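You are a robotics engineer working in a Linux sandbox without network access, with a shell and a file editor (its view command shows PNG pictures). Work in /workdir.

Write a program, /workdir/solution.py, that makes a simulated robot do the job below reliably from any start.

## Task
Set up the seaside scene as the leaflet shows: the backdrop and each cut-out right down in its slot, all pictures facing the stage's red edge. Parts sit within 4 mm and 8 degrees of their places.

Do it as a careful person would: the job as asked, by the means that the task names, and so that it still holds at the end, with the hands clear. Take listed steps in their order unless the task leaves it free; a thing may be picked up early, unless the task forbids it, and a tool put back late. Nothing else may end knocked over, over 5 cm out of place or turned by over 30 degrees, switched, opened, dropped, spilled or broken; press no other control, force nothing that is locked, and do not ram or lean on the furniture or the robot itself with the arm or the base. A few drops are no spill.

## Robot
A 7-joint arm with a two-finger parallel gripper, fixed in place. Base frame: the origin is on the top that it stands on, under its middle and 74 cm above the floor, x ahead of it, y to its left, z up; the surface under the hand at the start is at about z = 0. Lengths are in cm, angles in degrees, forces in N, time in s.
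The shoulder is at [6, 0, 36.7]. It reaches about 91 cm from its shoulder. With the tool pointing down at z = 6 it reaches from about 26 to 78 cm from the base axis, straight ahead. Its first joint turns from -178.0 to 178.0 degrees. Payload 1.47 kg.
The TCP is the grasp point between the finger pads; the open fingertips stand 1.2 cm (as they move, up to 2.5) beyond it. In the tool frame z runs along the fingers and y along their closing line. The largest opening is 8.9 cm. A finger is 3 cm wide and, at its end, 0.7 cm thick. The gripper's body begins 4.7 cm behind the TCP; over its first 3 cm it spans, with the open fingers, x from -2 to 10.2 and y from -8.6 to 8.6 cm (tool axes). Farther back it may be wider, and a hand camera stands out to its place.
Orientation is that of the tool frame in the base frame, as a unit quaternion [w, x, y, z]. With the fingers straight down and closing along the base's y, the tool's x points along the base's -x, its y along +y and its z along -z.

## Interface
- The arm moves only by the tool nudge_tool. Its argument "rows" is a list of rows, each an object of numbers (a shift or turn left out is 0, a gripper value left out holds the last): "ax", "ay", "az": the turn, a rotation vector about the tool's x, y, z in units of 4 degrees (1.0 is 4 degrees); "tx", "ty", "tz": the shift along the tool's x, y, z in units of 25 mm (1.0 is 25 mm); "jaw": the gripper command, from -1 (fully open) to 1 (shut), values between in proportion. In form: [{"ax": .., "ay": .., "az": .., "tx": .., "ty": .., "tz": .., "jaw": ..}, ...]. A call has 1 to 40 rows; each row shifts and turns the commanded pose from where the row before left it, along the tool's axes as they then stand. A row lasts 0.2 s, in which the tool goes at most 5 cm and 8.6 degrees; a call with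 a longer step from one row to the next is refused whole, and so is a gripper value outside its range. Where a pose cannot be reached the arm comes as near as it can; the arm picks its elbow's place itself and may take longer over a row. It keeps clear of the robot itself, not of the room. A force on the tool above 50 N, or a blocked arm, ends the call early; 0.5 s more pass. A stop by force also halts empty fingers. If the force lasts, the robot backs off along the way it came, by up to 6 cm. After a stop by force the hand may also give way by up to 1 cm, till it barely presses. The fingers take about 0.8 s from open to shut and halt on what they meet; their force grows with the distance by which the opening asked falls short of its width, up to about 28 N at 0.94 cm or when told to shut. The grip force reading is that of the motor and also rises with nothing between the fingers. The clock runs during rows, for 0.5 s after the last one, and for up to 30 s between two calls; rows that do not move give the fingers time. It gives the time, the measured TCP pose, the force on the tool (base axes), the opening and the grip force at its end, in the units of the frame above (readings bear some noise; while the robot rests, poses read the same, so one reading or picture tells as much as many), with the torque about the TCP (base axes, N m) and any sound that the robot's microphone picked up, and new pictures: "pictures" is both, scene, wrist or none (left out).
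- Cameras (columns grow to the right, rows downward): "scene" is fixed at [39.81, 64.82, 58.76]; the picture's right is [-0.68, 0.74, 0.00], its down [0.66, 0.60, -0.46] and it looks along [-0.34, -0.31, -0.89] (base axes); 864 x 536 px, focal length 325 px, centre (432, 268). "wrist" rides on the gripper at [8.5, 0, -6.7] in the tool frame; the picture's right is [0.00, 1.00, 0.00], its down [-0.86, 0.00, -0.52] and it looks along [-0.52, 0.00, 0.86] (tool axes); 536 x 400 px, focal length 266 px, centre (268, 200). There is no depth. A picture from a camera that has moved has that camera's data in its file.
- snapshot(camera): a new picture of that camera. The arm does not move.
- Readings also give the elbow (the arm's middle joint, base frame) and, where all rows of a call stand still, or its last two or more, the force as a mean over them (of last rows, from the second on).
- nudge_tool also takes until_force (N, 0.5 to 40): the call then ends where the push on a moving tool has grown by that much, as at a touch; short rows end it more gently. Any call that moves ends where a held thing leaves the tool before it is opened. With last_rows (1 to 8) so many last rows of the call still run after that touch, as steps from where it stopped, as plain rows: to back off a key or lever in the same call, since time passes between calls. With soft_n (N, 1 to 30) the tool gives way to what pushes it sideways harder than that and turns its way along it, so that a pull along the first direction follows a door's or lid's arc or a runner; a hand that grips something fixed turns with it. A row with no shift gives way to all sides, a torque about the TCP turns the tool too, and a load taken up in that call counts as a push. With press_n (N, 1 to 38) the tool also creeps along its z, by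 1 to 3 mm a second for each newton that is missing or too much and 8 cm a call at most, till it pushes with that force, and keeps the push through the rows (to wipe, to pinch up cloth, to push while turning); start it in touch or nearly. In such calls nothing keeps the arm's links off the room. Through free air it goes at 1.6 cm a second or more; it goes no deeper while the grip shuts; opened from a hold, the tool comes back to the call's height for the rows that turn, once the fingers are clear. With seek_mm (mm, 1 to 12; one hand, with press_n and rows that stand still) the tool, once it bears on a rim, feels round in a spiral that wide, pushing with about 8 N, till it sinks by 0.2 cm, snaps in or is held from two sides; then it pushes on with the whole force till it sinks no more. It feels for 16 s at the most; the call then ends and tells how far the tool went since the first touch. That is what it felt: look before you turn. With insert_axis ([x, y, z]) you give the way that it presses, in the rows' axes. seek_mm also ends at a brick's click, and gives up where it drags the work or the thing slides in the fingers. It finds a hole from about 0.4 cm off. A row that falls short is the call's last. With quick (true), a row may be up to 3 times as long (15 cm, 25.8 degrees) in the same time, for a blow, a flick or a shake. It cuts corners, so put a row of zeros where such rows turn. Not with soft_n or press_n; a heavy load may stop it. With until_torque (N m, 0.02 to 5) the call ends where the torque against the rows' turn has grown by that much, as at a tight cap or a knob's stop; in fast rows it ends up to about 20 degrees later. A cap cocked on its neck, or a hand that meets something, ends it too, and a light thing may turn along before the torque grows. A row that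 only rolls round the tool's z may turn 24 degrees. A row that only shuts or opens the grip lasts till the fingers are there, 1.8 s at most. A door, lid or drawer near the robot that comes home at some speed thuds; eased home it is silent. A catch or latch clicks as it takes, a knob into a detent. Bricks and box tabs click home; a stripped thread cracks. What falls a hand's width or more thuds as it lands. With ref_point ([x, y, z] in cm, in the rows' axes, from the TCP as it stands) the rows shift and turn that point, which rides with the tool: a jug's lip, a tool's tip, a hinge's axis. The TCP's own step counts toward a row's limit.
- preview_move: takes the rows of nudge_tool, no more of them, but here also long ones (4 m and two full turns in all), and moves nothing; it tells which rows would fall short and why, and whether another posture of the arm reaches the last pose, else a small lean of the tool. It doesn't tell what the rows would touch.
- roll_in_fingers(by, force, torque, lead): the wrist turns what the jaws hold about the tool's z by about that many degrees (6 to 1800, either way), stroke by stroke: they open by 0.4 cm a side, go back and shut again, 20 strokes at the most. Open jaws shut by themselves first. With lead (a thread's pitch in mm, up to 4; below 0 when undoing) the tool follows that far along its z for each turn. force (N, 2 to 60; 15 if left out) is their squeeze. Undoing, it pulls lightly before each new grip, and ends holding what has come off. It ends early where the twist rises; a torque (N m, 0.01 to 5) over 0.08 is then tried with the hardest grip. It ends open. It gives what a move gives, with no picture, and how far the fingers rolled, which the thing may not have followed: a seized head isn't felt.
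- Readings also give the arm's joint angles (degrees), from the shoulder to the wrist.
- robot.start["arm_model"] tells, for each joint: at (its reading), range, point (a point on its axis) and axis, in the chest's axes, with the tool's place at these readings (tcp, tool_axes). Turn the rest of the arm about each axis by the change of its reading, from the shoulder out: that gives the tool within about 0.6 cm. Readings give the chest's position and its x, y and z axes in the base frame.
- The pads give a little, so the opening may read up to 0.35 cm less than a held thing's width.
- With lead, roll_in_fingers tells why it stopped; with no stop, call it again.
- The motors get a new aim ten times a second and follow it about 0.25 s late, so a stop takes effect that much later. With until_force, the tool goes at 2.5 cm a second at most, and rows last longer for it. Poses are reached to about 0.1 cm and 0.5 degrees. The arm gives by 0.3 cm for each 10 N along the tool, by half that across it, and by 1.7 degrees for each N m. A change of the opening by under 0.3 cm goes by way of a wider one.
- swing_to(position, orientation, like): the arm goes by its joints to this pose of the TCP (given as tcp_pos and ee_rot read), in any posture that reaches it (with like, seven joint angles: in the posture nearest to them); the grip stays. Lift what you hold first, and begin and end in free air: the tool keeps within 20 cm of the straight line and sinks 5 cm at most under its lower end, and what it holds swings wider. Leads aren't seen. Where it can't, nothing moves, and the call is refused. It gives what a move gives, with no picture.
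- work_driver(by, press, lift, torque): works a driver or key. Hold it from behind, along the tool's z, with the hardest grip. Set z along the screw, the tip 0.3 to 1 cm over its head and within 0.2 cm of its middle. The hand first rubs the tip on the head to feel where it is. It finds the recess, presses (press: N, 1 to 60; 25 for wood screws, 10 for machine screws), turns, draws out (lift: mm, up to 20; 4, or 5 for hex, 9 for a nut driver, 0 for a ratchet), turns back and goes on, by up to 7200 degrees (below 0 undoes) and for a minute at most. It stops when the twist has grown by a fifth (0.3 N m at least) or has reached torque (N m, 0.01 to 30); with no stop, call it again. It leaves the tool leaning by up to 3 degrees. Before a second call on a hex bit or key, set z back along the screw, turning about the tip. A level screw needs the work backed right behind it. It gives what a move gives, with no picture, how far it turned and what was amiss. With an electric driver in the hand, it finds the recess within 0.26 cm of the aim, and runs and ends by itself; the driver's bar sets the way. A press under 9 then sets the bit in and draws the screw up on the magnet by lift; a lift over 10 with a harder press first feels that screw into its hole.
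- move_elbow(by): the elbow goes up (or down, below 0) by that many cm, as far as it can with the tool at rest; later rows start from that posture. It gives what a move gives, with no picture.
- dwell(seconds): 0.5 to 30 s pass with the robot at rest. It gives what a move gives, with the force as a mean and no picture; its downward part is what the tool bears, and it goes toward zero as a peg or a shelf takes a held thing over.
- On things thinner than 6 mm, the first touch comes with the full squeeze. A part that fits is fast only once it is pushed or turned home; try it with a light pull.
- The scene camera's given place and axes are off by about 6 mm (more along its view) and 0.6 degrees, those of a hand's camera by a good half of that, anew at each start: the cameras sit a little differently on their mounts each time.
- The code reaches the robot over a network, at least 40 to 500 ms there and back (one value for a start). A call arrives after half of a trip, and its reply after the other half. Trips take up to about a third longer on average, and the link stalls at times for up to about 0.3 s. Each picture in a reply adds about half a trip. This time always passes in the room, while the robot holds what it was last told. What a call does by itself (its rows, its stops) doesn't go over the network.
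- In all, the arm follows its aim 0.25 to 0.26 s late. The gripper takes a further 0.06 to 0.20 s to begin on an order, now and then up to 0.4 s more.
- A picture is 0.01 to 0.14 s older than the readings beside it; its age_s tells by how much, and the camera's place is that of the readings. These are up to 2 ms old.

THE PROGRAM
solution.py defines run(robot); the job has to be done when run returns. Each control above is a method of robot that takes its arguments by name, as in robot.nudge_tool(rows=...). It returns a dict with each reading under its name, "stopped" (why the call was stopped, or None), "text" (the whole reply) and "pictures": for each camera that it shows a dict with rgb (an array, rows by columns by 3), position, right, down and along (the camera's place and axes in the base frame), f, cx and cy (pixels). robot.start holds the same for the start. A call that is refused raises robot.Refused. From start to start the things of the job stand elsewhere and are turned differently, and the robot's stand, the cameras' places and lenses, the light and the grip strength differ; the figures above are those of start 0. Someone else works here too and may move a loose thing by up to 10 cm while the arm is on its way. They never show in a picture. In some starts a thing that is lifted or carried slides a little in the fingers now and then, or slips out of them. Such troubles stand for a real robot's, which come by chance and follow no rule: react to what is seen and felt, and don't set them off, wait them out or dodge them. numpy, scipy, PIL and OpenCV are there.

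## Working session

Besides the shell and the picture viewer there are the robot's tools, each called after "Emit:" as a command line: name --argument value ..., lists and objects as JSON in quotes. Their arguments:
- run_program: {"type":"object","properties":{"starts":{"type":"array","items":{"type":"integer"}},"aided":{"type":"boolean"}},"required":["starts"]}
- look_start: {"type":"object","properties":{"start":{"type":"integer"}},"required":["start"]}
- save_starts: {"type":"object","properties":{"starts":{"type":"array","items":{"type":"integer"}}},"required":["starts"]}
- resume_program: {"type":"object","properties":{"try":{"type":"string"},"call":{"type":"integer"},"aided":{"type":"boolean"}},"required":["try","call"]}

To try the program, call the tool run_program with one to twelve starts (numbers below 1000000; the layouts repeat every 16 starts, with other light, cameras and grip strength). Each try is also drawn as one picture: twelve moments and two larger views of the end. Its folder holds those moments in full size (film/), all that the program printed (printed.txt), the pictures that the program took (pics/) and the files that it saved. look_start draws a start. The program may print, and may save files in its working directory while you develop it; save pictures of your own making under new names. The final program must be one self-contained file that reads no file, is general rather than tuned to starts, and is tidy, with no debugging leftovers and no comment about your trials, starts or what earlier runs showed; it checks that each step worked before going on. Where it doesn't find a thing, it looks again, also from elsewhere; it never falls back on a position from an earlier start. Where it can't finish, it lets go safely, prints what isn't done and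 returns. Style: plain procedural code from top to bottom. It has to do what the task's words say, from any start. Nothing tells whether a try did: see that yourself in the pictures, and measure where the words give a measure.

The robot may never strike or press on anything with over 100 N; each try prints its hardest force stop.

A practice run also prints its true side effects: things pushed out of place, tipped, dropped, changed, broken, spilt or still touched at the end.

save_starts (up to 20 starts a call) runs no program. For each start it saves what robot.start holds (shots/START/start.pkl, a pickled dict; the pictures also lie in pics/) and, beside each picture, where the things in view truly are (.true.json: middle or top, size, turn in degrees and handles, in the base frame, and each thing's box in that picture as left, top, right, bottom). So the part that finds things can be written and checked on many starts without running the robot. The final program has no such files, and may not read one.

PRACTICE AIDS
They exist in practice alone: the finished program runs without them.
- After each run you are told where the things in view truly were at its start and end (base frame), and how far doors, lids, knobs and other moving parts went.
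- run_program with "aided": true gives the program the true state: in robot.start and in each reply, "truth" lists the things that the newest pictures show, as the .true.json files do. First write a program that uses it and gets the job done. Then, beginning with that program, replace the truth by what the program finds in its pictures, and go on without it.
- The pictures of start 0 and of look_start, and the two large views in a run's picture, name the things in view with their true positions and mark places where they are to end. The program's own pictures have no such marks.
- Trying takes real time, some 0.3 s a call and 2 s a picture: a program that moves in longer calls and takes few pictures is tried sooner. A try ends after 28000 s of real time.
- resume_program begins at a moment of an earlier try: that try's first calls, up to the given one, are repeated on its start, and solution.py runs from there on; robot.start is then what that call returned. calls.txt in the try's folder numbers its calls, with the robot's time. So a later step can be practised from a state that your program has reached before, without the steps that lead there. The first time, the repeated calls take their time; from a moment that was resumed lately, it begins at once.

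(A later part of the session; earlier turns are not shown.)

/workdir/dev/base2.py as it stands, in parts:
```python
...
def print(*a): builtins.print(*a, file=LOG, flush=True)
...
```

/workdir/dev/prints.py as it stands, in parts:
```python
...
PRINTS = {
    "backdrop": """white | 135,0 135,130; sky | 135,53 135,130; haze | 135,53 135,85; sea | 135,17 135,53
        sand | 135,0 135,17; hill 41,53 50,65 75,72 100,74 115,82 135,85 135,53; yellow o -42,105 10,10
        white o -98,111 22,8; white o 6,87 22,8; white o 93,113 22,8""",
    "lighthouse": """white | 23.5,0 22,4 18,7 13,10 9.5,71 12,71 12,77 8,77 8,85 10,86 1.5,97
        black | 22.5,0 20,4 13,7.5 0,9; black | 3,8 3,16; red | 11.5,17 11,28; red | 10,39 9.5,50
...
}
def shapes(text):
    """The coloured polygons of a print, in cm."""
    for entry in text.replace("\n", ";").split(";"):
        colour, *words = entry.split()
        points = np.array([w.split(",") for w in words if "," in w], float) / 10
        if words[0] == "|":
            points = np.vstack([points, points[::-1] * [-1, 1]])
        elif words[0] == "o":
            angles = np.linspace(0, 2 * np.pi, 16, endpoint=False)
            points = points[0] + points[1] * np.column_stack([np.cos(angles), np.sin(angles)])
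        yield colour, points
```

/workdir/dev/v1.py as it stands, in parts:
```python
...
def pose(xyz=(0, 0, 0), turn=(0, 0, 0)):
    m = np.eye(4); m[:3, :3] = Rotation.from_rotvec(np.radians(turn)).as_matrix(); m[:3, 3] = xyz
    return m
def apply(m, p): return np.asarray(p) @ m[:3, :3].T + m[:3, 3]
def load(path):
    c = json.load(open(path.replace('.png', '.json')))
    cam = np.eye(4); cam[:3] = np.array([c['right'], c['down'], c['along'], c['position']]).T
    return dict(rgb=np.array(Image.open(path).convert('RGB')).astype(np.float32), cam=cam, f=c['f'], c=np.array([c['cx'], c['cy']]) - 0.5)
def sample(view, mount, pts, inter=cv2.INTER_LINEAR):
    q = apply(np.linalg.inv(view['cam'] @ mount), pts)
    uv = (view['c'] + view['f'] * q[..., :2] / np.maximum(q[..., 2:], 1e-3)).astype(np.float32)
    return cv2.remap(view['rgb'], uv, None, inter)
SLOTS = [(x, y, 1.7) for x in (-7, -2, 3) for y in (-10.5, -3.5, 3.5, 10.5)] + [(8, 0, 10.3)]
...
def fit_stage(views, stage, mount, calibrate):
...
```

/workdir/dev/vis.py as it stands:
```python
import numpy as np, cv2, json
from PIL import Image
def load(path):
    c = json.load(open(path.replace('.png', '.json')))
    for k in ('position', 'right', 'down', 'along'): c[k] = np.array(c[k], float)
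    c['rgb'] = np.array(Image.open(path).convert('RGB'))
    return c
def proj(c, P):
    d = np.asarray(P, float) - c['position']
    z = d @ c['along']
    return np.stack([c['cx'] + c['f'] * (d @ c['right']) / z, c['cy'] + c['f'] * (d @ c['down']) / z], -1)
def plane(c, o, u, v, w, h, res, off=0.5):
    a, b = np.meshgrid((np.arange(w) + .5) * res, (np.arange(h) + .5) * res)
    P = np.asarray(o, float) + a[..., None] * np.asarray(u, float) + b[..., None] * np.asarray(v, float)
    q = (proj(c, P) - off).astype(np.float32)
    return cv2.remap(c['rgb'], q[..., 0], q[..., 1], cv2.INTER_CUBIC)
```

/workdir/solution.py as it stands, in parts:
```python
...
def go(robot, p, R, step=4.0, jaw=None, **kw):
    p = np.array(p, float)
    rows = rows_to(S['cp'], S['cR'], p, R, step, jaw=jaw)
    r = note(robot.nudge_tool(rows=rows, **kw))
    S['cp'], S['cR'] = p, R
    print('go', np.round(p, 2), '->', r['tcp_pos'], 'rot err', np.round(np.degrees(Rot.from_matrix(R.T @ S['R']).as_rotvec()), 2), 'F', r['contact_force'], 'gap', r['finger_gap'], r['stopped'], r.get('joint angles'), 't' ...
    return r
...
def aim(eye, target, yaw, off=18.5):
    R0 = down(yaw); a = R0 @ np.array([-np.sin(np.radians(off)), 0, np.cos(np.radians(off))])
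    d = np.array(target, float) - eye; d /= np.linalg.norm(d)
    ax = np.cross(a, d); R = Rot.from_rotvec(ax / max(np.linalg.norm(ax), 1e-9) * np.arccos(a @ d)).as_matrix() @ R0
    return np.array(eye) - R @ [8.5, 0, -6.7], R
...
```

View /tmp/m1.png

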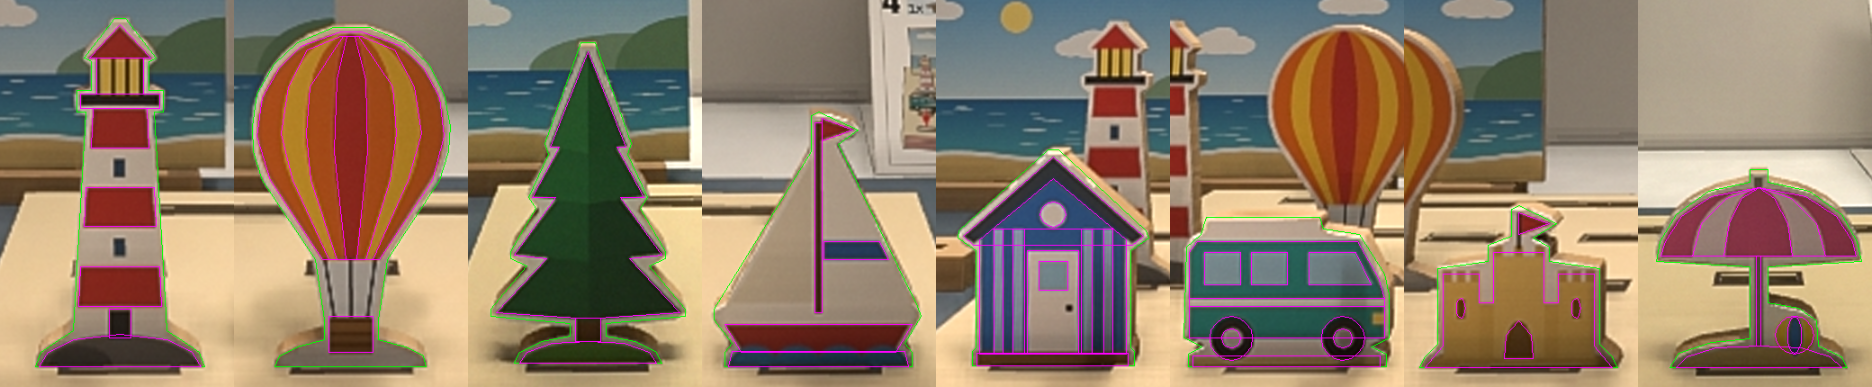

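```bash
cd /workdir; cat > dev/v2.py <<'E'
import json, cv2, numpy as np, glob, time, re
from types import SimpleNamespace
from PIL import Image
from scipy.spatial.transform import Rotation
from v1 import pose, apply, fit_stage, SLOTS
import v1
exec(open('/workdir/dev/prints.py').read())
PAINTS = dict(white=(235, 235, 235), black=(55, 55, 55), red=(190, 58, 50), sand=(200, 174, 99), orange=(235, 120, 46),
              yellow=(250, 205, 70), brown=(100, 72, 40), green=(48, 100, 58), hill=(90, 128, 75), blue=(60, 105, 170),
              haze=(156, 194, 225), teal=(53, 135, 131), pink=(214, 90, 140), sky=(121, 167, 208), sea=(63, 119, 150),
              wood=(225, 190, 145), cream=(225, 202, 162), shade=(110, 98, 78))
BLURS = (0.12, 0.3, 0.7)
def make_model(polygons, grain=1.0):
    """Sample points of a flat print, from fine to coarse: their colours, and points and normals of its outline."""
    outline = polygons[0][1]
    low, high = outline.min(0), outline.max(0)
    picture = np.zeros((*np.int32((high - low)[::-1] * 20) + 1, 4), np.float32)
    for paint, points in polygons:
        cv2.fillPoly(picture, [np.int32(np.round((points - low) * 20))], (*PAINTS[paint], 1))
    ring = np.vstack([outline, outline[:1]])
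    along = np.append(0, np.cumsum(np.linalg.norm(np.diff(ring, axis=0), axis=1)))
    levels = []
    for blur, count in zip(BLURS, (400, 100, 36)):
        soft = cv2.GaussianBlur(picture, (0, 0), blur * grain * 12)
        core = cv2.distanceTransform(np.pad(np.uint8(picture[..., 3]), 1), cv2.DIST_L2, 3)[1:-1, 1:-1] > blur * grain * 12
        rows, cols = np.nonzero(core)
        pick = np.random.default_rng(0).choice(len(rows), count, replace=False)
        rows, cols = rows[pick], cols[pick]
        at = np.linspace(0, along[-1], count // 4 + 12, endpoint=False)
        before, after = (np.column_stack([np.interp(at + d, along, c, period=along[-1]) for c in ring.T]) for d in (-blur, blur))
        tangent = (after - before) / np.linalg.norm(after - before, axis=1, keepdims=True)
        rim = (before + after) / 2
        keep = (rim[:, 1] > low[1] + 0.05)
        levels.append(SimpleNamespace(
            points=np.float32((np.column_stack([cols, rows]) / 20 + low) * [-1, 1]), colours=soft[rows, cols, :3] / soft[rows, cols, 3:],
            rim=np.float32(rim[keep] * [-1, 1]), normals=np.float32(-tangent[keep, ::-1])))
    return SimpleNamespace(outline=outline * [-1, 1], middle=np.array([0, 0, (low[1] + high[1]) / 2]), levels=levels, grain=grain)
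def colours_at(view, blur, x):
    """Picture colours at homogeneous pixel positions x[pose, axis, point]."""
    depth = np.maximum(x[:, 2], 1)
    return cv2.remap(view.blurred(blur), x[:, 0] / depth, x[:, 1] / depth, cv2.INTER_LINEAR)
def likeness(model, poses, views, level):
    """How well the pictures show the part at each of these poses, from 0 to 1."""
    if len(poses) > 2000:
        return np.concatenate([likeness(model, poses[i:i + 2000], views, level) for i in range(0, len(poses), 2000)])
    m, blur = model.levels[level], BLURS[level] * model.grain
    total, weights = 0, 0.3
    for view in views:
        to_pixels = np.float32(view.project @ poses)
        eye = np.float32(np.einsum("nij,ni->nj", poses[:, :3, :3], view.eye - poses[:, :3, 3]))
        sight = eye - model.middle
        u, v, depth = (to_pixels @ np.append(model.middle, 1)).T
        u, v = (u / depth - view.cx) / view.f, (v / depth - view.cy) / view.f
        seen = (depth > 5) & (abs(u) < 0.95) & (abs(v) < 0.7) & ((v < 0.05) | (abs(u) > 0.15 + 0.9 * v))
        weight = seen * np.clip(3 * abs(eye[:, 0]) / np.linalg.norm(sight, axis=1) - 0.4, 0, 1)
        if not weight.any():
            continue
        side = np.sign(eye[:, :1])
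        def pixels(points, depth):
            return to_pixels[:, :, 1:3] @ points.T + to_pixels[:, :, 3:] + to_pixels[:, :, :1] * depth[:, None]
        found = colours_at(view, blur, pixels(m.points, 0.3 * side))
        wanted = np.where(side[:, None] < 0, m.colours, np.float32(PAINTS["wood"]))
        error = found * (wanted.mean((1, 2)) / (found.mean((1, 2)) + 1))[:, None, None] - wanted
        face = (1 / (1 + contrast(error, np.where(side < 0, 22, 10), 55))).mean(1)
        wall = eye[:, 1:] @ m.normals.T > (m.rim * m.normals).sum(1)
        inner, outer = (colours_at(view, blur, pixels(m.rim + d * m.normals, np.float32(np.where(wall, -0.3, 0.3)) * side)) for d in (-0.8 * blur, 0.8 * blur))
        edge = 1 - (1 / (1 + contrast(np.log((inner + 8) / (outer + 8)), 0.06, 0.25))).mean(1)
        total, weights = total + weight * face * edge, weights + weight
    return total / weights + np.zeros(len(poses))
def contrast(d, hue, light):
    """The squared size of colour differences, in units of a change of hue and a change of brightness."""
    r, g, b = d[..., 0], d[..., 1], d[..., 2]
    return ((r - g) ** 2 + (b - g) ** 2) / np.float32(hue * hue * 2) + ((r + g + b) / (3 * light)) ** 2
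def many(xyz, turns):
    m = np.tile(np.eye(4), (len(xyz), 1, 1))
    m[:, :3, :3] = Rotation.from_rotvec(np.radians(turns)).as_matrix(); m[:, :3, 3] = xyz
    return m
RNG = np.random.default_rng(0)
def refine(model, poses, views, free, pivot, schedule):
    """Keeps the likeliest poses and improves them by ever smaller random steps."""
    pivot = pose(pivot)
    for level, keep, tries, step in schedule:
        poses = poses[np.argsort(-likeness(model, poses, views, level))[:keep]]
        for size in step * np.array([1, 0.8, 0.65, 0.5]):
            d = RNG.normal(size=(len(poses), tries, 6)) * size * np.array(free)
            d[:, 0] = 0
            trial = poses[:, None] @ (pivot @ many(d[..., :3].reshape(-1, 3), d[..., 3:].reshape(-1, 3)) @ np.linalg.inv(pivot)).reshape(-1, tries, 4, 4)
            score = likeness(model, trial.reshape(-1, 4, 4), views, level).reshape(-1, tries)
            poses = trial[np.arange(len(poses)), score.argmax(1)]
    best = score.max(1).argmax()
    return poses[best], score.max()
def make_view(raw, mount, tint):
    cam = raw['cam'] @ mount
    K = np.array([[raw['f'], 0, raw['c'][0]], [0, raw['f'], raw['c'][1]], [0, 0, 1]])
    cache = {}
    def blurred(b):
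        if b not in cache: cache[b] = cv2.GaussianBlur(raw['rgb'] / tint, (0, 0), b * 5)
        return cache[b]
    return SimpleNamespace(project=K @ np.linalg.inv(cam)[:3], eye=cam[:3, 3], f=raw['f'], cx=raw['c'][0], cy=raw['c'][1], blurred=blurred, raw=raw)
MODELS = {n: make_model(list(shapes(t)), 2.0 if n == 'backdrop' else 1.0) for n, t in PRINTS.items()}
def setup(d, first, stage):
    fs = sorted(glob.glob(f'/workdir/runs/{d}/pics/*_wrist.png'))
    raws = [v1.load(f) for f in fs]
    s, m = fit_stage(raws[first:first + 4], pose(stage), np.eye(4), 1)[:2]
    g = np.stack(np.meshgrid([-4.5, 0.5, 5.5], np.arange(-12, 13, 2), [0]), -1).reshape(3, -1, 3)
    c = np.concatenate([v1.sample(r, m, apply(s, g)).reshape(-1, 3) for r in raws[first:first + 4]]) + 1
    tint = np.median(c / c[:, 1:2], 0) / PAINTS['cream'] * PAINTS['cream'][1]
    return s, m, [make_view(r, m, np.float32(tint)) for r in raws]
def draw(view, model, p, im=None, col=(0, 255, 0)):
    if im is None: im = np.clip(view.raw['rgb'] * 200 / np.percentile(view.raw['rgb'], 90), 0, 255).astype(np.uint8)
    side = np.sign(apply(np.linalg.inv(p), view.eye)[0])
    x = apply(p, np.column_stack([np.full(len(model.outline), 0.3 * side), model.outline])) @ view.project[:, :3].T + view.project[:, 3]
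    if (x[:, 2] > 1).all(): cv2.polylines(im, [np.int32(x[:, :2] / x[:, 2:] * 16)], True, col, 1, cv2.LINE_AA, 4)
    return im
E
cat > /tmp/t2.py <<'E'
import sys; sys.path.insert(0,'dev')
from v2 import *
np.set_printoptions(precision=2, suppress=True, linewidth=170)
RACK={'backdrop':(15,18),'lighthouse':(5.5,-29),'sailing boat':(5.5,-21.5),'sandcastle':(-4.5,-29),'beach hut':(-4.5,-21.5),'balloon':(3.5,21.5),'pine tree':(3.5,29),'camper van':(-5.5,21.5),'parasol':(-5.5,29)}
for k in map(int,sys.argv[1:]):
    st={3:(24,28,3.3),5:(29,38,3.3),7:(29,38,3.3)}.get(k,(24,43,3.3))
    s,m,views=setup(f'013_start{k}',3,st); print(k,s[:3,3]-st,np.degrees(s[1,0]).round(2), m[:3,3])
    vs=views[6:]
    g=np.stack(np.meshgrid(np.arange(-18,22,.6),np.arange(-38,38,.6),[-0.6]),-1).reshape(-1,3)
    P=s@many(g,0*g); out=[]; t=time.time()
    for n,md in MODELS.items():
        p,sc=refine(md,P,vs,(1,1,0,0,0,0),(0,0,0),[(2,60,10,.4),(1,8,20,.2),(0,1,60,.08)])
        q,sc2=refine(md,p[None],vs,(1,1,1,10,10,10),md.middle,[(0,1,150,.06),(0,1,150,.03)])
        e=(np.linalg.inv(s)@p)[:2,3]-RACK[n]; e2=(np.linalg.inv(s)@q)
        print('  ',n[:8].ljust(8),e,round(sc,2),e2[:3,3]-[*RACK[n],-.6],np.degrees(Rotation.from_matrix(e2[:3,:3]).as_rotvec()),round(sc2,2))
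    print(time.time()-t)
E
python3 /tmp/t2.py 1 9 3
```

```text
1 [-0.04 -0.02  0.08] 0.24 [-0.37  0.05  0.1 ]
   backdrop [-0.14 -0.03] 0.46 [ 0.45 -0.04 -0.21] [ 0.21 -1.78  0.46] 0.51
   lighthou [-0.08  0.04] 0.2 [ 0.01 -0.02 -0.1 ] [ 0.01 -0.31  3.44] 0.21
   balloon  [ 0.25 -0.04] 0.39 [0.16 0.06 0.05] [0.88 0.64 1.07] 0.39
   pine tre [ 0.2  -0.01] 0.33 [ 0.41  0.01 -0.1 ] [ 0.13 -1.64 -0.63] 0.35
   sailing  [-0.11 -0.  ] 0.23 [-0.23  0.1   0.2 ] [ 0.   -0.47  1.54] 0.24
   beach hu [10.71 46.91] 0.1 [10.81 46.57  0.02] [-4.71 -1.51 -2.01] 0.11
   camper v [ 0.09 -0.03] 0.24 [-0.01 -0.08  0.03] [-1.19  1.23 -1.21] 0.25
   sandcast [18.02 56.68] 0.15 [18.31 56.67 -0.15] [-2.07 -1.46  2.06] 0.15
   parasol  [0.13 0.01] 0.24 [ 0.12  0.03 -0.03] [0.35 0.42 0.15] 0.24
5.900391101837158
9 [0.04 0.01 0.08] -0.15 [ 0.13 -0.23 -0.2 ]
   backdrop [-0.32  0.02] 0.51 [ 0.26 -0.02 -0.1 ] [ 0.34 -2.5   0.34] 0.55
   lighthou [0.03 0.02] 0.31 [ 0.13 -0.08 -0.14] [0.17 0.03 1.51] 0.32
   balloon  [-0.02 -0.03] 0.45 [-0.06 -0.    0.06] [ 0.18 -0.12 -0.43] 0.45
   pine tre [ 0.01 -0.02] 0.41 [-0.02  0.08  0.02] [ 0.58 -0.39  2.52] 0.43
   sailing  [ 0.04 -0.03] 0.34 [ 0.05 -0.    0.01] [ 0.31 -0.35  0.78] 0.34
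   beach hu [0.01 0.04] 0.25 [0.   0.05 0.11] [-0.48 -0.24  0.04] 0.26
   camper v [-0.05 -0.07] 0.34 [-0.11 -0.08  0.03] [-0.82  0.69 -1.  ] 0.35
   sandcast [17.61 56.58] 0.15 [17.99 56.63 -0.41] [-0.66 -1.08 -0.08] 0.16
   parasol  [-0.01 -0.01] 0.31 [-0.08 -0.02  0.09] [0.18 0.4  0.1 ] 0.31
6.466722726821899
3 [ 0.02 -0.06  0.04] 0.04 [ 0.08 -0.3   0.14]
   backdrop [-0.21  0.06] 0.5 [ 0.34  0.   -0.08] [ 0.2  -2.44  0.38] 0.54
   lighthou [ 0.05 -0.03] 0.18 [ 0.16 -0.07 -0.05] [ 0.1  -0.61  2.68] 0.19
   balloon  [ 0.09 -0.  ] 0.44 [ 0.11  0.01 -0.02] [0.26 0.14 0.03] 0.44
   pine tre [0.09 0.01] 0.38 [ 0.22  0.02 -0.06] [-0.08 -1.12  0.39] 0.4
   sailing  [ 0.06 -0.09] 0.24 [ 0.04 -0.06  0.03] [ 0.07 -0.08  0.09] 0.24
   beach hu [-1.    8.77] 0.14 [-0.8   8.81 -0.14] [ 0.78 -3.97  1.87] 0.16
   camper v [ 0.04 -0.04] 0.32 [ 0.03 -0.05 -0.06] [-0.32  0.65 -0.87] 0.33
   sandcast [17.69 56.68] 0.16 [17.86 56.59 -0.11] [-4.8  -0.73  0.75] 0.17
   parasol  [0.07 0.02] 0.29 [0.01 0.02 0.09] [0.41 0.18 0.18] 0.29
5.374327182769775
```

```bash
cd /workdir; cat > /tmp/t3.py <<'E'
import sys; sys.path.insert(0,'dev')
from v2 import *
np.set_printoptions(precision=2, suppress=True, linewidth=170)
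def fallen(model, around, radius, n, top):
    tilt = np.abs(RNG.normal(size=n)) * RNG.choice([0, 20, 60], n)
    axis = RNG.uniform(0, 2*np.pi, n)
    R = (Rotation.from_rotvec(np.radians(tilt)[:,None] * np.column_stack([np.cos(axis), np.sin(axis), 0*axis])) * Rotation.from_euler('yz', np.column_stack([RNG.choice([-90, 90], n), RNG.uniform(0, 360, n)]), degrees=True)).as_matrix()
    P = np.tile(np.eye(4), (n,1,1)); P[:, :3, :3] = R
    P[:, :2, 3] = around[:2] + RNG.uniform(-radius, radius, (n,2)) - (R @ model.middle)[:, :2]
    hull = np.vstack([model.outline, [(-1.4,-1.4),(1.4,-1.4)]])
    P[:, 2, 3] = top + RNG.choice([0, 0, -0.6, -1.4, -2.2, -2.2, -3.3], n) + 0.3*abs(R[:,2,0]) - (R[:, 2, 1:] @ hull.T).min(1)
    return P
N=int(sys.argv[1]); tiles=[]
for k in map(int,sys.argv[2:]):
    s,m,views=setup(f'014_start{k}',2,(24,43,3.3)); vs=views[-6:]
    T={}
    for l in open(f'runs/014_start{k}/log.txt'):
        if l.startswith('TRUE'): t=eval(l[5:]); T[t['name'].replace(' cut-out','').replace('seaside ','')]=t
    for n,md in MODELS.items():
        c=np.array(T[n]['centre']); t=time.time()
        use=sorted(vs,key=lambda v:np.linalg.norm(v.eye[:2]-c[:2]-[0,6]))[:3]
        P=fallen(md,c+[2,-3,0],10,N,3.3)
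        p,sc=refine(md,P,use,(1,1,1,12,12,12),md.middle,[(2,1500,10,.5),(1,150,20,.3),(1,15,60,.15),(0,3,150,.08),(0,1,150,.03)])
        mid=apply(p,[0,0,(md.outline[:,1].max()-1.4)/2])
        print(k,n[:8].ljust(8),mid-c,'tilt',round(np.degrees(np.arccos(p[2,2]))),T[n]['tilt'],'up' if p[2,0]<0 else 'down',round(sc,2),round(time.time()-t),flush=True)
        for v in use[:2]:
            x=v.project@np.append(c,1); u,w=(x[:2]/x[2]).astype(int)
            im=np.pad(draw(v,md,p),((300,300),(300,300),(0,0))); tiles.append(cv2.resize(im[w+220:w+380,u+220:u+380],(200,200)))
W=np.vstack([np.hstack(tiles[i*18+j:i*18+18:2]) for i in range(len(tiles)//18) for j in (0,1)])
Image.fromarray(W).save('/tmp/m1.png')
E
python3 /tmp/t3.py 150000 8 9 12
```

```text
8 backdrop [-0.56  2.19  1.11] tilt 109 107 up 0.34 6
8 lighthou [0.06 0.13 0.25] tilt 92 90 down 0.41 7
8 balloon  [ 4.63  3.11 -2.69] tilt 66 18 down 0.23 7
8 pine tre [-4.09  3.2  -2.67] tilt 83 3 down 0.23 6
8 sailing  [ 0.07 -3.18  3.99] tilt 135 90 down 0.28 6
8 beach hu [0.11 0.02 0.04] tilt 90 90 up 0.56 7
8 camper v [ -3.83 -10.78   1.23] tilt 76 98 down 0.29 9
8 sandcast [10.    3.88 -1.88] tilt 88 0 down 0.26 6
8 parasol  [-5.88  6.69 -1.99] tilt 85 0 down 0.22 9
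9 backdrop [ 2.6  -0.41 -6.04] tilt 97 3 up 0.31 9
9 lighthou [-0.08  0.02  0.13] tilt 92 90 down 0.41 9
9 balloon  [ 4.83 -1.81 -1.65] tilt 60 90 up 0.29 7
9 pine tre [ 0.03 -0.05 -0.02] tilt 80 76 up 0.43 6
9 sailing  [ 0.04 -0.07  0.06] tilt 90 90 down 0.38 5
9 beach hu [0.07 0.02 0.02] tilt 65 66 down 0.4 6
9 camper v [ 0.22 -0.19 -0.41] tilt 2 0 up 0.34 6
9 sandcast [-0.09 -0.04 -0.05] tilt 85 90 up 0.44 7
9 parasol  [ 4.81  6.33 -1.21] tilt 92 83 down 0.17 8
12 backdrop [ 2.12 -0.24 -4.89] tilt 96 3 up 0.33 8
12 lighthou [-0.07 -0.03 -0.16] tilt 86 90 down 0.38 6
12 balloon  [ 0.14 -0.26 -1.17] tilt 90 90 up 0.36 5
12 pine tre [-0.04 -0.02  0.17] tilt 75 71 down 0.36 8
12 sailing  [-0.03 -0.1  -0.05] tilt 90 90 up 0.36 7
12 beach hu [-0.03  0.01 -0.01] tilt 68 68 up 0.56 4
12 camper v [-4.32 -7.48 -0.13] tilt 67 90 down 0.28 5
12 sandcast [-0.27 -2.68 -3.8 ] tilt 91 85 up 0.39 4
12 parasol  [-0.17 -7.47  0.06] tilt 88 0 down 0.2 5
```

View /tmp/m1.png

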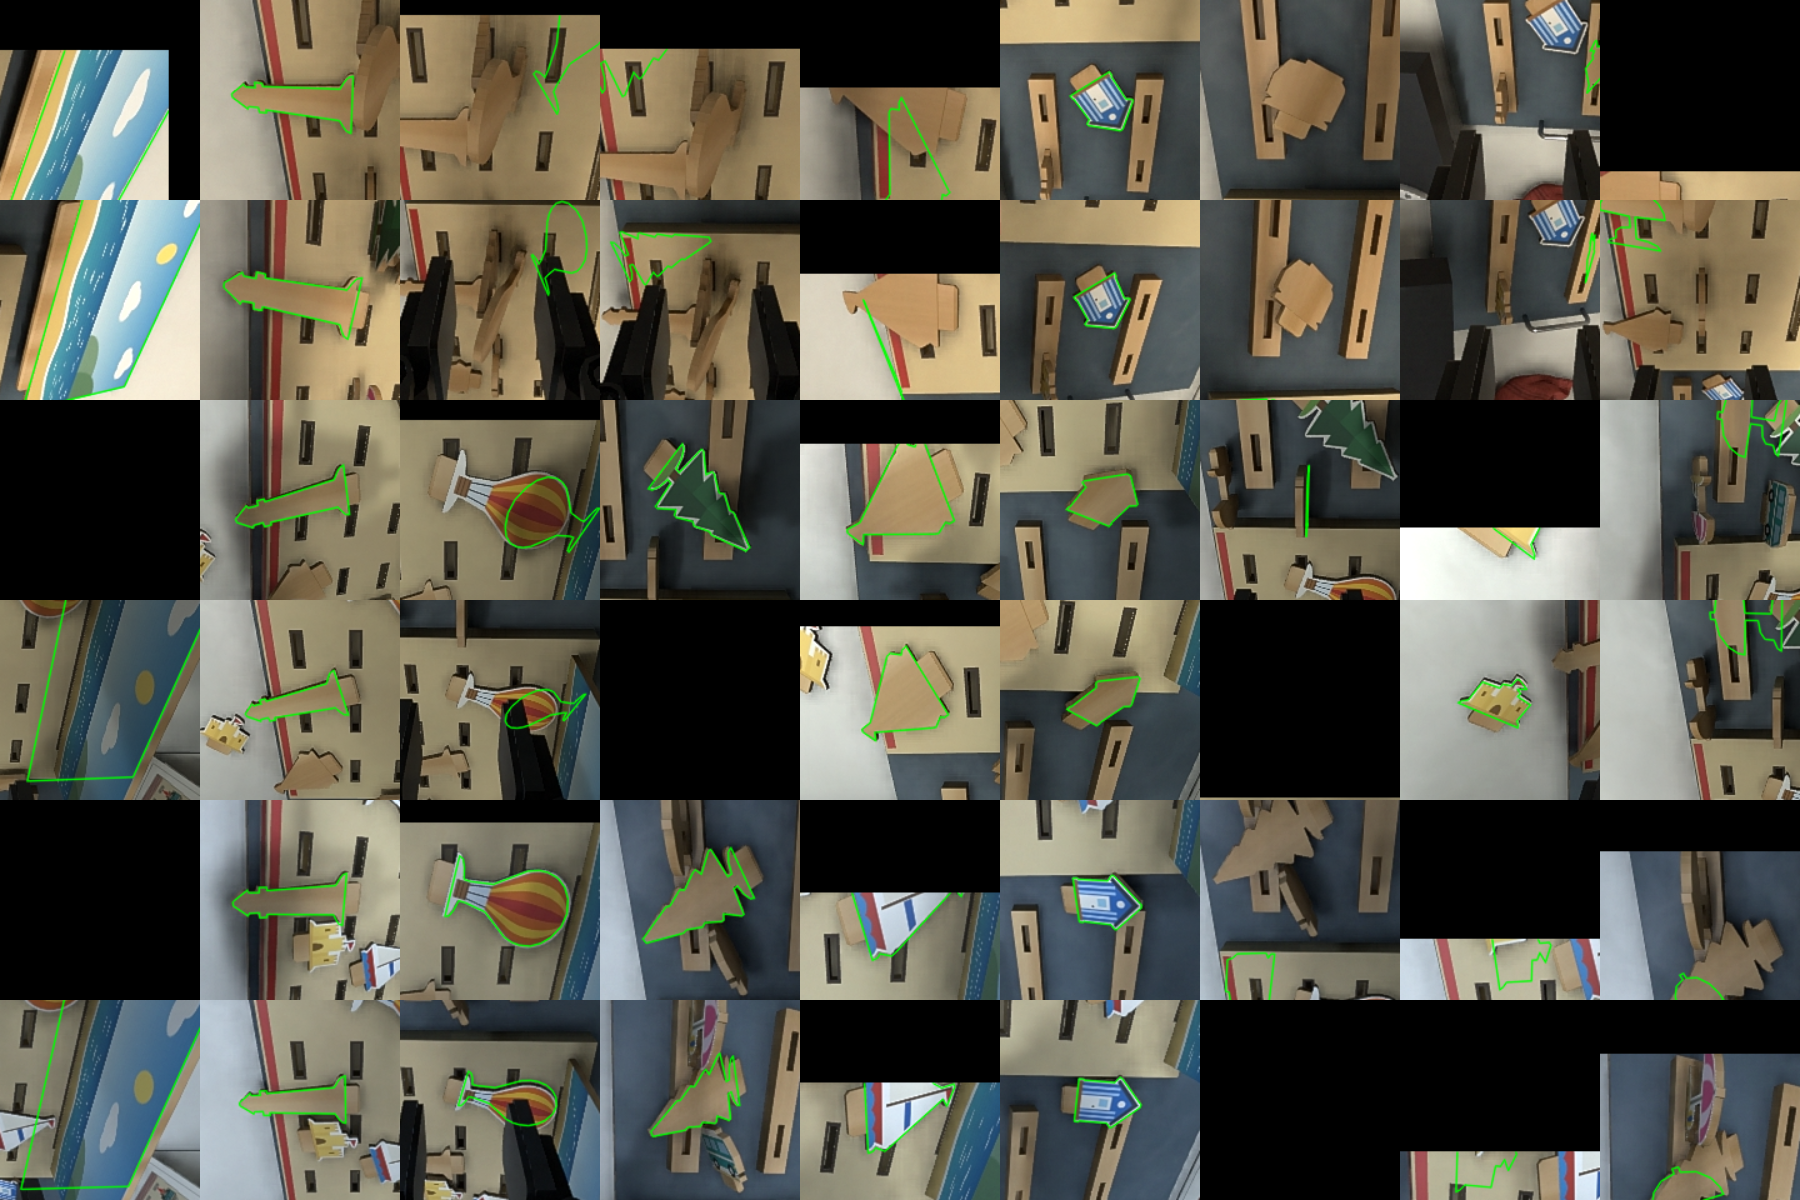

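```bash
cd /workdir; ls runs/006_start0/pics | grep scene.png | tr '\n' ' '; python3 - <<'E'
import sys; sys.path.insert(0,'dev')
from vis import *
import glob
from scipy.spatial.transform import Rotation as Rot
fs=sorted(glob.glob('runs/006_start0/pics/*_scene.png'))
print(open('runs/006_start0/printed.txt').read()[:1500])
W=[cv2.resize(np.array(Image.open(f).convert('RGB')),(648,402)) for f in fs[1:7]]
while len(W)<6: W.append(0*W[0])
Image.fromarray(np.vstack([np.hstack(W[:3]),np.hstack(W[3:])])).save('/tmp/m1.png')
E
```

```text
000_scene.png 003_scene.png 005_scene.png 007_scene.png 009_scene.png 010_scene.png clock: 2.7
tcp_pos: [35.39, 60.77, 39.28]
ee_rot: [0.485, -0.311, 0.795, 0.19]
contact_force: [0.0, 0.4, -0.1]
wrist_torque: [0.03, -0.02, 0.01]
finger_gap: 8.88
grasp_force: 0.1
joint angles: [67.9, 13.9, -2.9, 107.5, -96.1, 19.6, -72.2]
elbow: [10.64, 11.2, 63.92]
chest position: [0.01, 0.01, 36.68]
chest axes: [[1.0, 0.0, 0.0], [0.0, 1.0, 0.0], [0.0, 0.0, 1.0]]
go [35.35 60.74 39.38] -> [35.36, 60.75, 39.39] rot err [-0.2  -0.05 -0.01] F [0.3, 0.2, 0.6] gap 8.88 None [67.9, 13.9, -2.8, 107.5, -95.8, 19.7, -72.4] t 3.6
go [35.35 60.74 39.38] -> [35.36, 60.75, 39.39] rot err [-0.2  -0.05 -0.01] F [-0.9, 0.7, 0.3] gap 8.88 None [67.9, 13.9, -2.8, 107.5, -95.8, 19.7, -72.4] t 4.5
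[0.485, -0.31, 0.795, 0.19] 0.1
go [35.35 60.74 39.38] -> [35.36, 60.75, 39.38] rot err [-0.11 -0.01 -0.07] F [0.3, 0.2, 0.3] gap 1.99 None [67.9, 13.9, -2.9, 107.5, -95.9, 19.7, -72.4] t 6.5
go [35.35 60.74 39.38] -> [35.37, 60.75, 39.38] rot err [-0.11 -0.01 -0.07] F [-0.5, -0.3, -0.6] gap 1.99 None [67.9, 13.9, -2.9, 107.5, -95.9, 19.7, -72.4] t 7.4
[0.485, -0.31, 0.795, 0.189] 0.1
go [35.35 60.74 39.38] -> [35.37, 60.75, 39.37] rot err [-0.11 -0.01 -0.07] F [1.2, -0.1, -0.1] gap 1.27 None [67.9, 13.9, -2.9, 107.5, -95.9, 19.7, -72.4] t 9.3
go [35.35 60.74 39.38] -> [35.37, 60.75, 39.38] rot err [-0.11 -0.01 -0.07] F [0.1, -0.2, -0.9] gap 1.27 None [67.9, 13.9, -2.9, 107.5, -95.9, 19.7, -72.4] t 10.2
[0.485, -0.31, 0.795, 0.189] 0.0
go [35.35 60.74 39.38] -> [35.37, 60.75, 39.37] rot err [-0.11 -0.
```

View /tmp/m1.png

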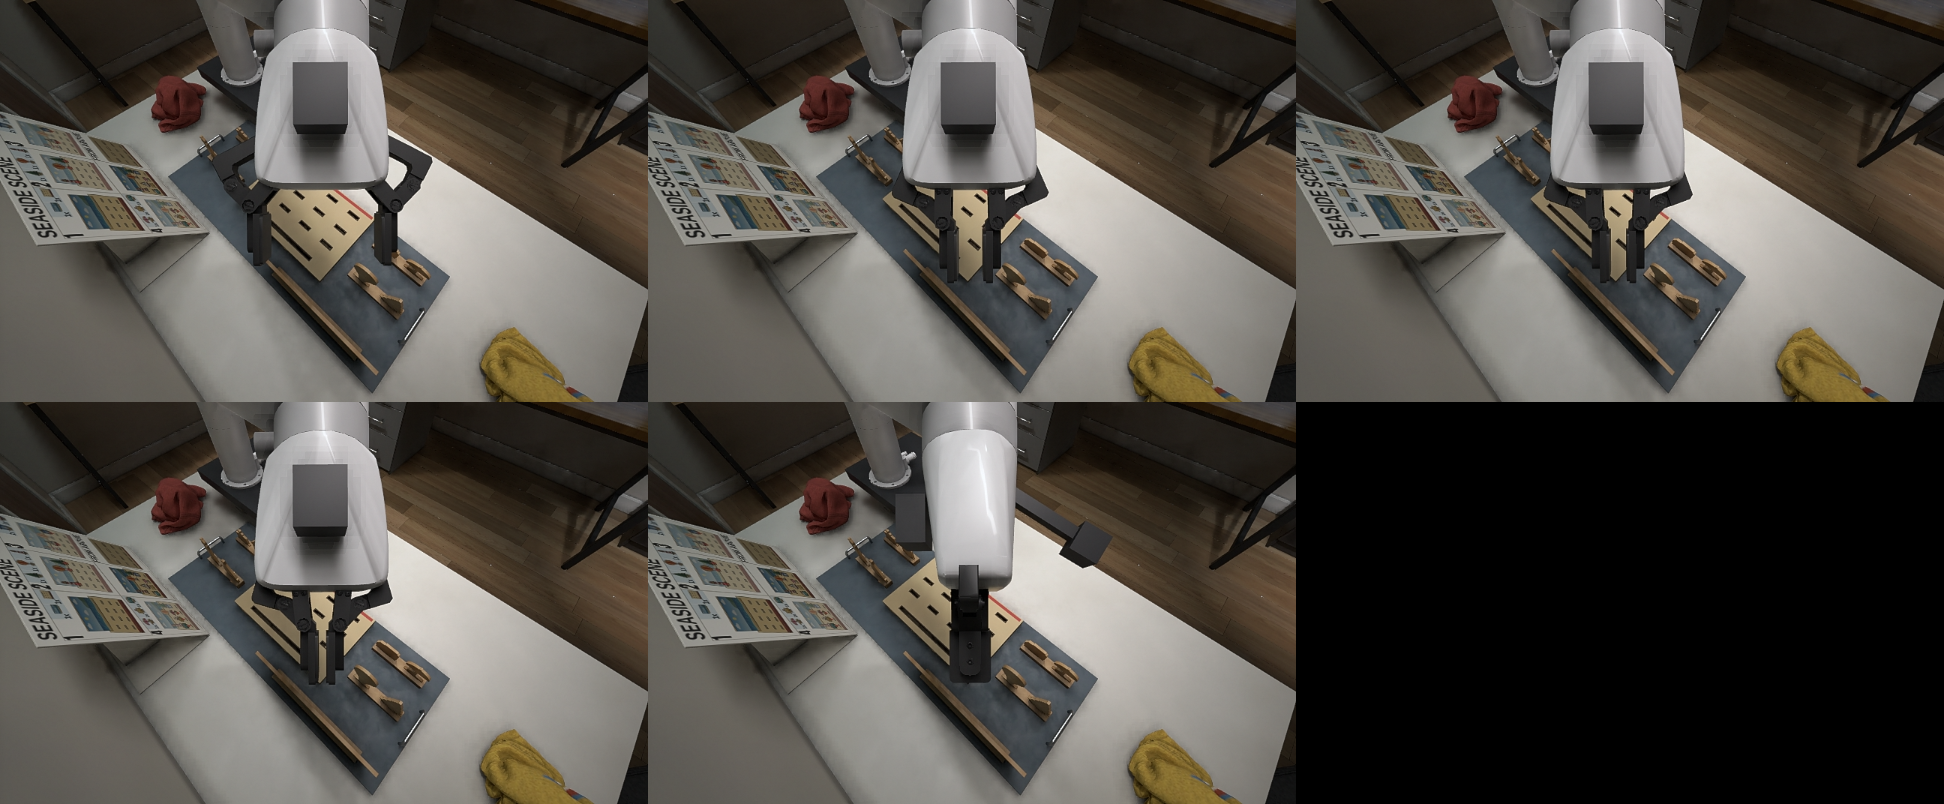

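```bash
cd /workdir; cat > dev/a_head.py <<'E'
"""Sets up the seaside scene: backdrop first, then the cut-outs row by row, as the leaflet's steps show.

Lengths are in cm and angles in degrees; a pose is a 4 x 4 matrix in the base frame.
The stage's frame lies in the middle of its top, with x pointing away from the red edge and z up.
A part's frame lies where its tab begins, with its picture facing -x and its top towards z.
"""
from itertools import product
from types import SimpleNamespace

import cv2
import numpy as np
from numpy.linalg import inv, norm
from scipy.optimize import least_squares
from scipy.spatial.transform import Rotation

# The leaflet: each part and its slot in the stage's frame, in the order of the steps.
LEAFLET = {
    "backdrop": (8, 0),
    "pine tree": (3, -10.5), "balloon": (3, -3.5), "lighthouse": (3, 10.5),
    "beach hut": (-2, -10.5), "sailing boat": (-2, 3.5),
    "sandcastle": (-7, 3.5), "parasol": (-7, -3.5), "camper van": (-7, 10.5),
}
# The stage's slots: middle and half the length of the mouth.
SLOTS = [(x, y, 1.7) for x in (-7, -2, 3) for y in (-10.5, -3.5, 3.5, 10.5)] + [(8, 0, 10.3)]
THICK, TAB = 0.6, 1.4                       # a part's thickness and its tab's length
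RACK, BOARD, TABLE = -0.6, -2.2, -3.3       # heights of their tops, from the stage's top
OPEN = 1.6                                  # the opening with which the empty hand travels
BLURS = (0.12, 0.3, 0.7)                    # the fine, middle and coarse scale of matching

PAINTS = dict(
    white=(235, 235, 235), black=(55, 55, 55), red=(190, 58, 50), sand=(200, 174, 99), orange=(235, 120, 46),
    yellow=(250, 205, 70), brown=(100, 72, 40), green=(48, 100, 58), hill=(90, 128, 75), blue=(60, 105, 170),
    haze=(156, 194, 225), teal=(53, 135, 131), pink=(214, 90, 140), sky=(121, 167, 208), sea=(63, 119, 150),
    wood=(225, 190, 145), cream=(225, 202, 162), shade=(110, 98, 78))

E
python3 - <<'E'
s=open('/workdir/dev/prints.py').read()
open('/workdir/dev/b_prints.py','w').write(s[:s.index('def shapes')]+'\n\n')
E
cat > dev/c_geom.py <<'E'
# ---------------------------------------------------------------- poses and shapes

def pose(shift=(0, 0, 0), turn=(0, 0, 0)):
    """The pose, or stack of poses, with this shift and this rotation vector."""
    shift, turn = np.broadcast_arrays(np.array(shift, float), np.array(turn, float))
    result = np.tile(np.eye(4), (*shift.shape[:-1], 1, 1))
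    rotations = Rotation.from_rotvec(np.radians(turn).reshape(-1, 3)).as_matrix()
    result[..., :3, :3] = rotations.reshape(*shift.shape, 3)
    result[..., :3, 3] = shift
    return result


def apply(frame, points):
    return np.asarray(points) @ frame[:3, :3].T + frame[:3, 3]


def turn_of(frame):
    return np.degrees(Rotation.from_matrix(frame[..., :3, :3]).as_rotvec())


def heading(vector):
    return np.degrees(np.arctan2(vector[1], vector[0]))


def tilt(tool):
    """How far the fingers point away from straight down."""
    return np.degrees(np.arccos(np.clip(-tool[..., 2, 2], -1, 1)))


def raised(frame, by):
    return pose((0, 0, by)) @ frame


def pointing_down(yaw):
    return pose(turn=(0, 0, yaw)) @ np.diag([-1.0, 1, -1, 1])


def between(start, goal, share):
    """The poses at these shares of the straight way from start to goal."""
    share = np.asarray(share, float)[..., None]
    result = start @ pose(turn=share * turn_of(inv(start) @ goal))
    result[..., :3, 3] += share * (goal[:3, 3] - start[:3, 3])
    return result


def path(start, goal, step):
    """Poses from start to goal, at most step cm and twice as many degrees apart."""
    change = inv(start) @ goal
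    count = int(max(norm(change[:3, 3]) / step, norm(turn_of(change)) / (2 * step))) + 1
    return between(start, goal, np.linspace(0, 1, count + 1))


def shapes(text):
    """The coloured polygons of a print, in cm."""
    for entry in text.replace("\n", ";").split(";"):
        paint, *words = entry.split()
        points = np.array([word.split(",") for word in words if "," in word], float) / 10
        if words[0] == "|":
            points = np.vstack([points, points[::-1] * [-1, 1]])
        elif words[0] == "o":
            angles = np.linspace(0, 2 * np.pi, 16, endpoint=False)
            points = points[0] + points[1] * np.column_stack([np.cos(angles), np.sin(angles)])
        yield paint, points


def make_model(text, grain, tab):
    """Turns a print into coloured sample points and outline points at each scale, and into boxes."""
    polygons = list(shapes(text))
    outline = polygons[0][1]
    low, high = outline.min(0), outline.max(0)
    picture = np.zeros((*np.int32((high - low)[::-1] * 20) + 1, 4), np.float32)
    for paint, points in polygons:
        cv2.fillPoly(picture, [np.int32(np.round((points - low) * 20))], (*PAINTS[paint], 1))
    inside = cv2.distanceTransform(np.pad(np.uint8(picture[..., 3]), 1), cv2.DIST_L2, 3)[1:-1, 1:-1]
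    ring = np.vstack([outline, outline[:1]]) * [-1, 1]
    length = np.append(0, np.cumsum(norm(np.diff(ring, axis=0), axis=1)))

    def along_outline(places):
        return np.column_stack([np.interp(places, length, values, period=length[-1]) for values in ring.T])

    levels = []
    for blur, count in zip(grain * np.array(BLURS), (500, 120, 40)):
        soft = cv2.GaussianBlur(picture, (0, 0), 12 * blur)
        rows, cols = np.random.default_rng(0).permutation(np.argwhere(inside > 12 * blur))[:count].T
        places = np.linspace(0, length[-1], count // 4 + 12, endpoint=False)
        before, after = along_outline(places - blur), along_outline(places + blur)
        rim, normals = (before + after) / 2, (after - before)[:, ::-1] * [-1, 1]
        keep = rim[:, 1] > 0.05
        levels.append(SimpleNamespace(
            blur=blur, points=np.float32((np.column_stack([cols, rows]) / 20 + low) * [-1, 1]),
            colours=soft[rows, cols, :3] / soft[rows, cols, 3:], rim=np.float32(rim[keep]),
            normals=np.float32(normals / norm(normals, axis=1, keepdims=True))[keep]))
    rim = along_outline(np.linspace(0, length[-1], 600))
    boxes = [(-THICK / 2, -tab, -TAB, THICK / 2, tab, 0)]
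    cuts = np.linspace(0, high[1], 5)
    for bottom, top in zip(cuts, cuts[1:]):
        sides = rim[(rim[:, 1] >= bottom) & (rim[:, 1] <= top), 0]
        boxes.append((-THICK / 2, sides.min(), bottom, THICK / 2, sides.max(), top))
    return SimpleNamespace(levels=levels, rim=rim, boxes=np.array(boxes), tab=tab, height=high[1], grain=grain,
                           middle=np.array([0, 0, high[1] / 2]))


MODELS = {name: make_model(text, *((2, 10.0) if name == "backdrop" else (1, 1.4))) for name, text in PRINTS.items()}
STAGE = make_model("cream | 150,0 150,200; red | 145,2 145,10" + "".join(
    f"; shade o {10 * y},{10 * x + 100} {11 * half},6" for x, y, half in SLOTS), 3, 0)
STAGE_PRINT = pose((-10, 0, -THICK / 2), (0, 90, 0))        # where that print lies in the stage's frame


# ---------------------------------------------------------------- clearance

def fingertip(gap):
    """How far the fingertips stand beyond the TCP at this opening."""
    return np.sqrt(5.5 ** 2 - (gap / 2 - 0.9) ** 2) - 3


def hand_boxes(gap):
    """Two fingers, then links, knuckles, body, plug, camera and wrist, as corners in the tool's frame."""
    tip, half, knuckle = fingertip(gap), gap / 2, 5.3 + 0.38 * gap
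    return np.array([
        (-1.5, half, tip - 3.8, 1.5, half + 1.2, tip), (-1.5, -half - 1.2, tip - 3.8, 1.5, -half, tip),
        (-1.5, -half - 2.8, -5, 1.5, half + 2.8, tip - 4.2), (-0.8, -knuckle, -9, 0.8, knuckle, tip - 6.05),
        (-3, -5.3, -16, 3, 5.3, -4.7), (-5.8, -2, -13, 0, 2, -7.8), (0, -1.6, -12, 10.8, 1.6, -6),
        (-5, -5, -28, 5, 5, -15)])


def solids(frame, corners):
    """Boxes with these corners in that frame, as their poses and half sizes."""
    corners = np.array(corners, float)
    return frame @ pose((corners[:, :3] + corners[:, 3:]) / 2), (corners[:, 3:] - corners[:, :3]) / 2


def joined(groups):
    return tuple(np.concatenate(items) for items in zip(*groups))


def obstacles(job, without=None, floor=BOARD):
    """The floor, the stage, the racks and the parts, and the space behind the work, where the hand must not go."""
    groups = [solids(job.stage, [(-99, -99, -20, 99, 99, floor), (-10, -15, -9, 10, 15, 0), (21, -99, -9, 99, 99, 60)])]
    for name, rack in job.racks.items():
        half = MODELS[name].tab + 2.3
        groups.append(solids(rack, [(-1.1, -half, -9, 1.1, half, 0)]))
    groups += [solids(where, MODELS[name].boxes) for name, where in job.where.items() if name != without]
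    return joined(groups)


def clearance(tools, moving, fixed):
    """For each pose of the tool, the least distance between the boxes that ride with it and the fixed ones."""
    result = []
    for tool in np.reshape(tools, (-1, 4, 4)):
        relative = inv(tool @ moving[0])[:, None] @ fixed[0]
        axes, offset = relative[..., :3, :3], relative[..., :3, 3]
        ours = abs(offset) - moving[1][:, None] - np.einsum("abij,bj->abi", abs(axes), fixed[1])
        theirs = abs(np.einsum("abij,abi->abj", axes, offset)) - fixed[1] - np.einsum("abij,ai->abj", abs(axes), moving[1])
        result.append(np.maximum(ours.max(-1), theirs.max(-1)).min())
    return np.array(result)


def route(job, start, goal, moving, fixed):
    """The lowest clear way from start to goal: straight, or through a lane between the rows. None if there is none."""
    margin = min(0.8, clearance([start, goal], moving, fixed).min() - 0.1)
    turning = norm(turn_of(inv(start) @ goal)) > 20
    lanes = [] if turning else sorted(np.arange(-12, 12.0), key=lambda x: abs(x - (inv(job.stage) @ goal)[0, 3]))
    for rise in range(0, 22, 3):
        height = max(start[2, 3], goal[2, 3]) + rise
        first, last = (raised(end, height - end[2, 3]) for end in (start, goal))
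        for lane in [None] + lanes:
            ways = [start, first, last, goal]
            if lane is not None:
                ways[2:2] = [pose((lane - (inv(job.stage) @ end)[0, 3]) * job.stage[:3, 0]) @ end for end in (first, last)]
            legs = [(a, b) for a, b in zip(ways, ways[1:]) if not np.allclose(a, b, atol=1e-3)]
            if all(clearance(tool, moving, fixed) > margin for a, b in legs[::-1] for tool in path(a, b, 1.5)):
                return [b for a, b in legs]
    return None


# ---------------------------------------------------------------- moving

def note(job, reply):
    w, x, y, z = reply["ee_rot"]
    job.tool = pose(reply["tcp_pos"], np.degrees(Rotation.from_quat([x, y, z, w]).as_rotvec()))
    job.gap, job.reply = reply["finger_gap"], reply


def rows_along(poses):
    changes = inv(np.array(poses[:-1])) @ np.array(poses[1:])
    values = np.hstack([changes[:, :3, 3] / 2.5, turn_of(changes) / 4])
    return [dict(zip(("tx", "ty", "tz", "ax", "ay", "az"), row)) for row in values.tolist()]


def move(job, goal, step=4.0, rest=0, **options):
    """Moves straight to the goal, keeps track of the commanded pose, and tells whether the tool got there."""
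    poses = path(job.aim, goal, step)
    if len(poses) > 38:
        poses = between(job.aim, goal, np.linspace(0, 1, 38))
    note(job, job.robot.nudge_tool(rows=rows_along(poses) + [{}] * rest, **options))
    arrived = not job.reply["stopped"] and norm(job.tool[:3, 3] - goal[:3, 3]) < 0.7
    trust = min(0.8, 0.35 + norm(goal[:3, 3] - job.aim[:3, 3]) / 30)
    job.aim = between(goal, job.tool, trust) if arrived else job.tool
    return arrived


def follow(job, ways, step=4.0):
    return all(move(job, way, step) for way in ways)


def set_gap(job, gap):
    note(job, job.robot.nudge_tool(rows=[{"jaw": float(np.clip(1 - 2 * gap / 8.9, -1, 1))}]))


def in_reach(job, ways):
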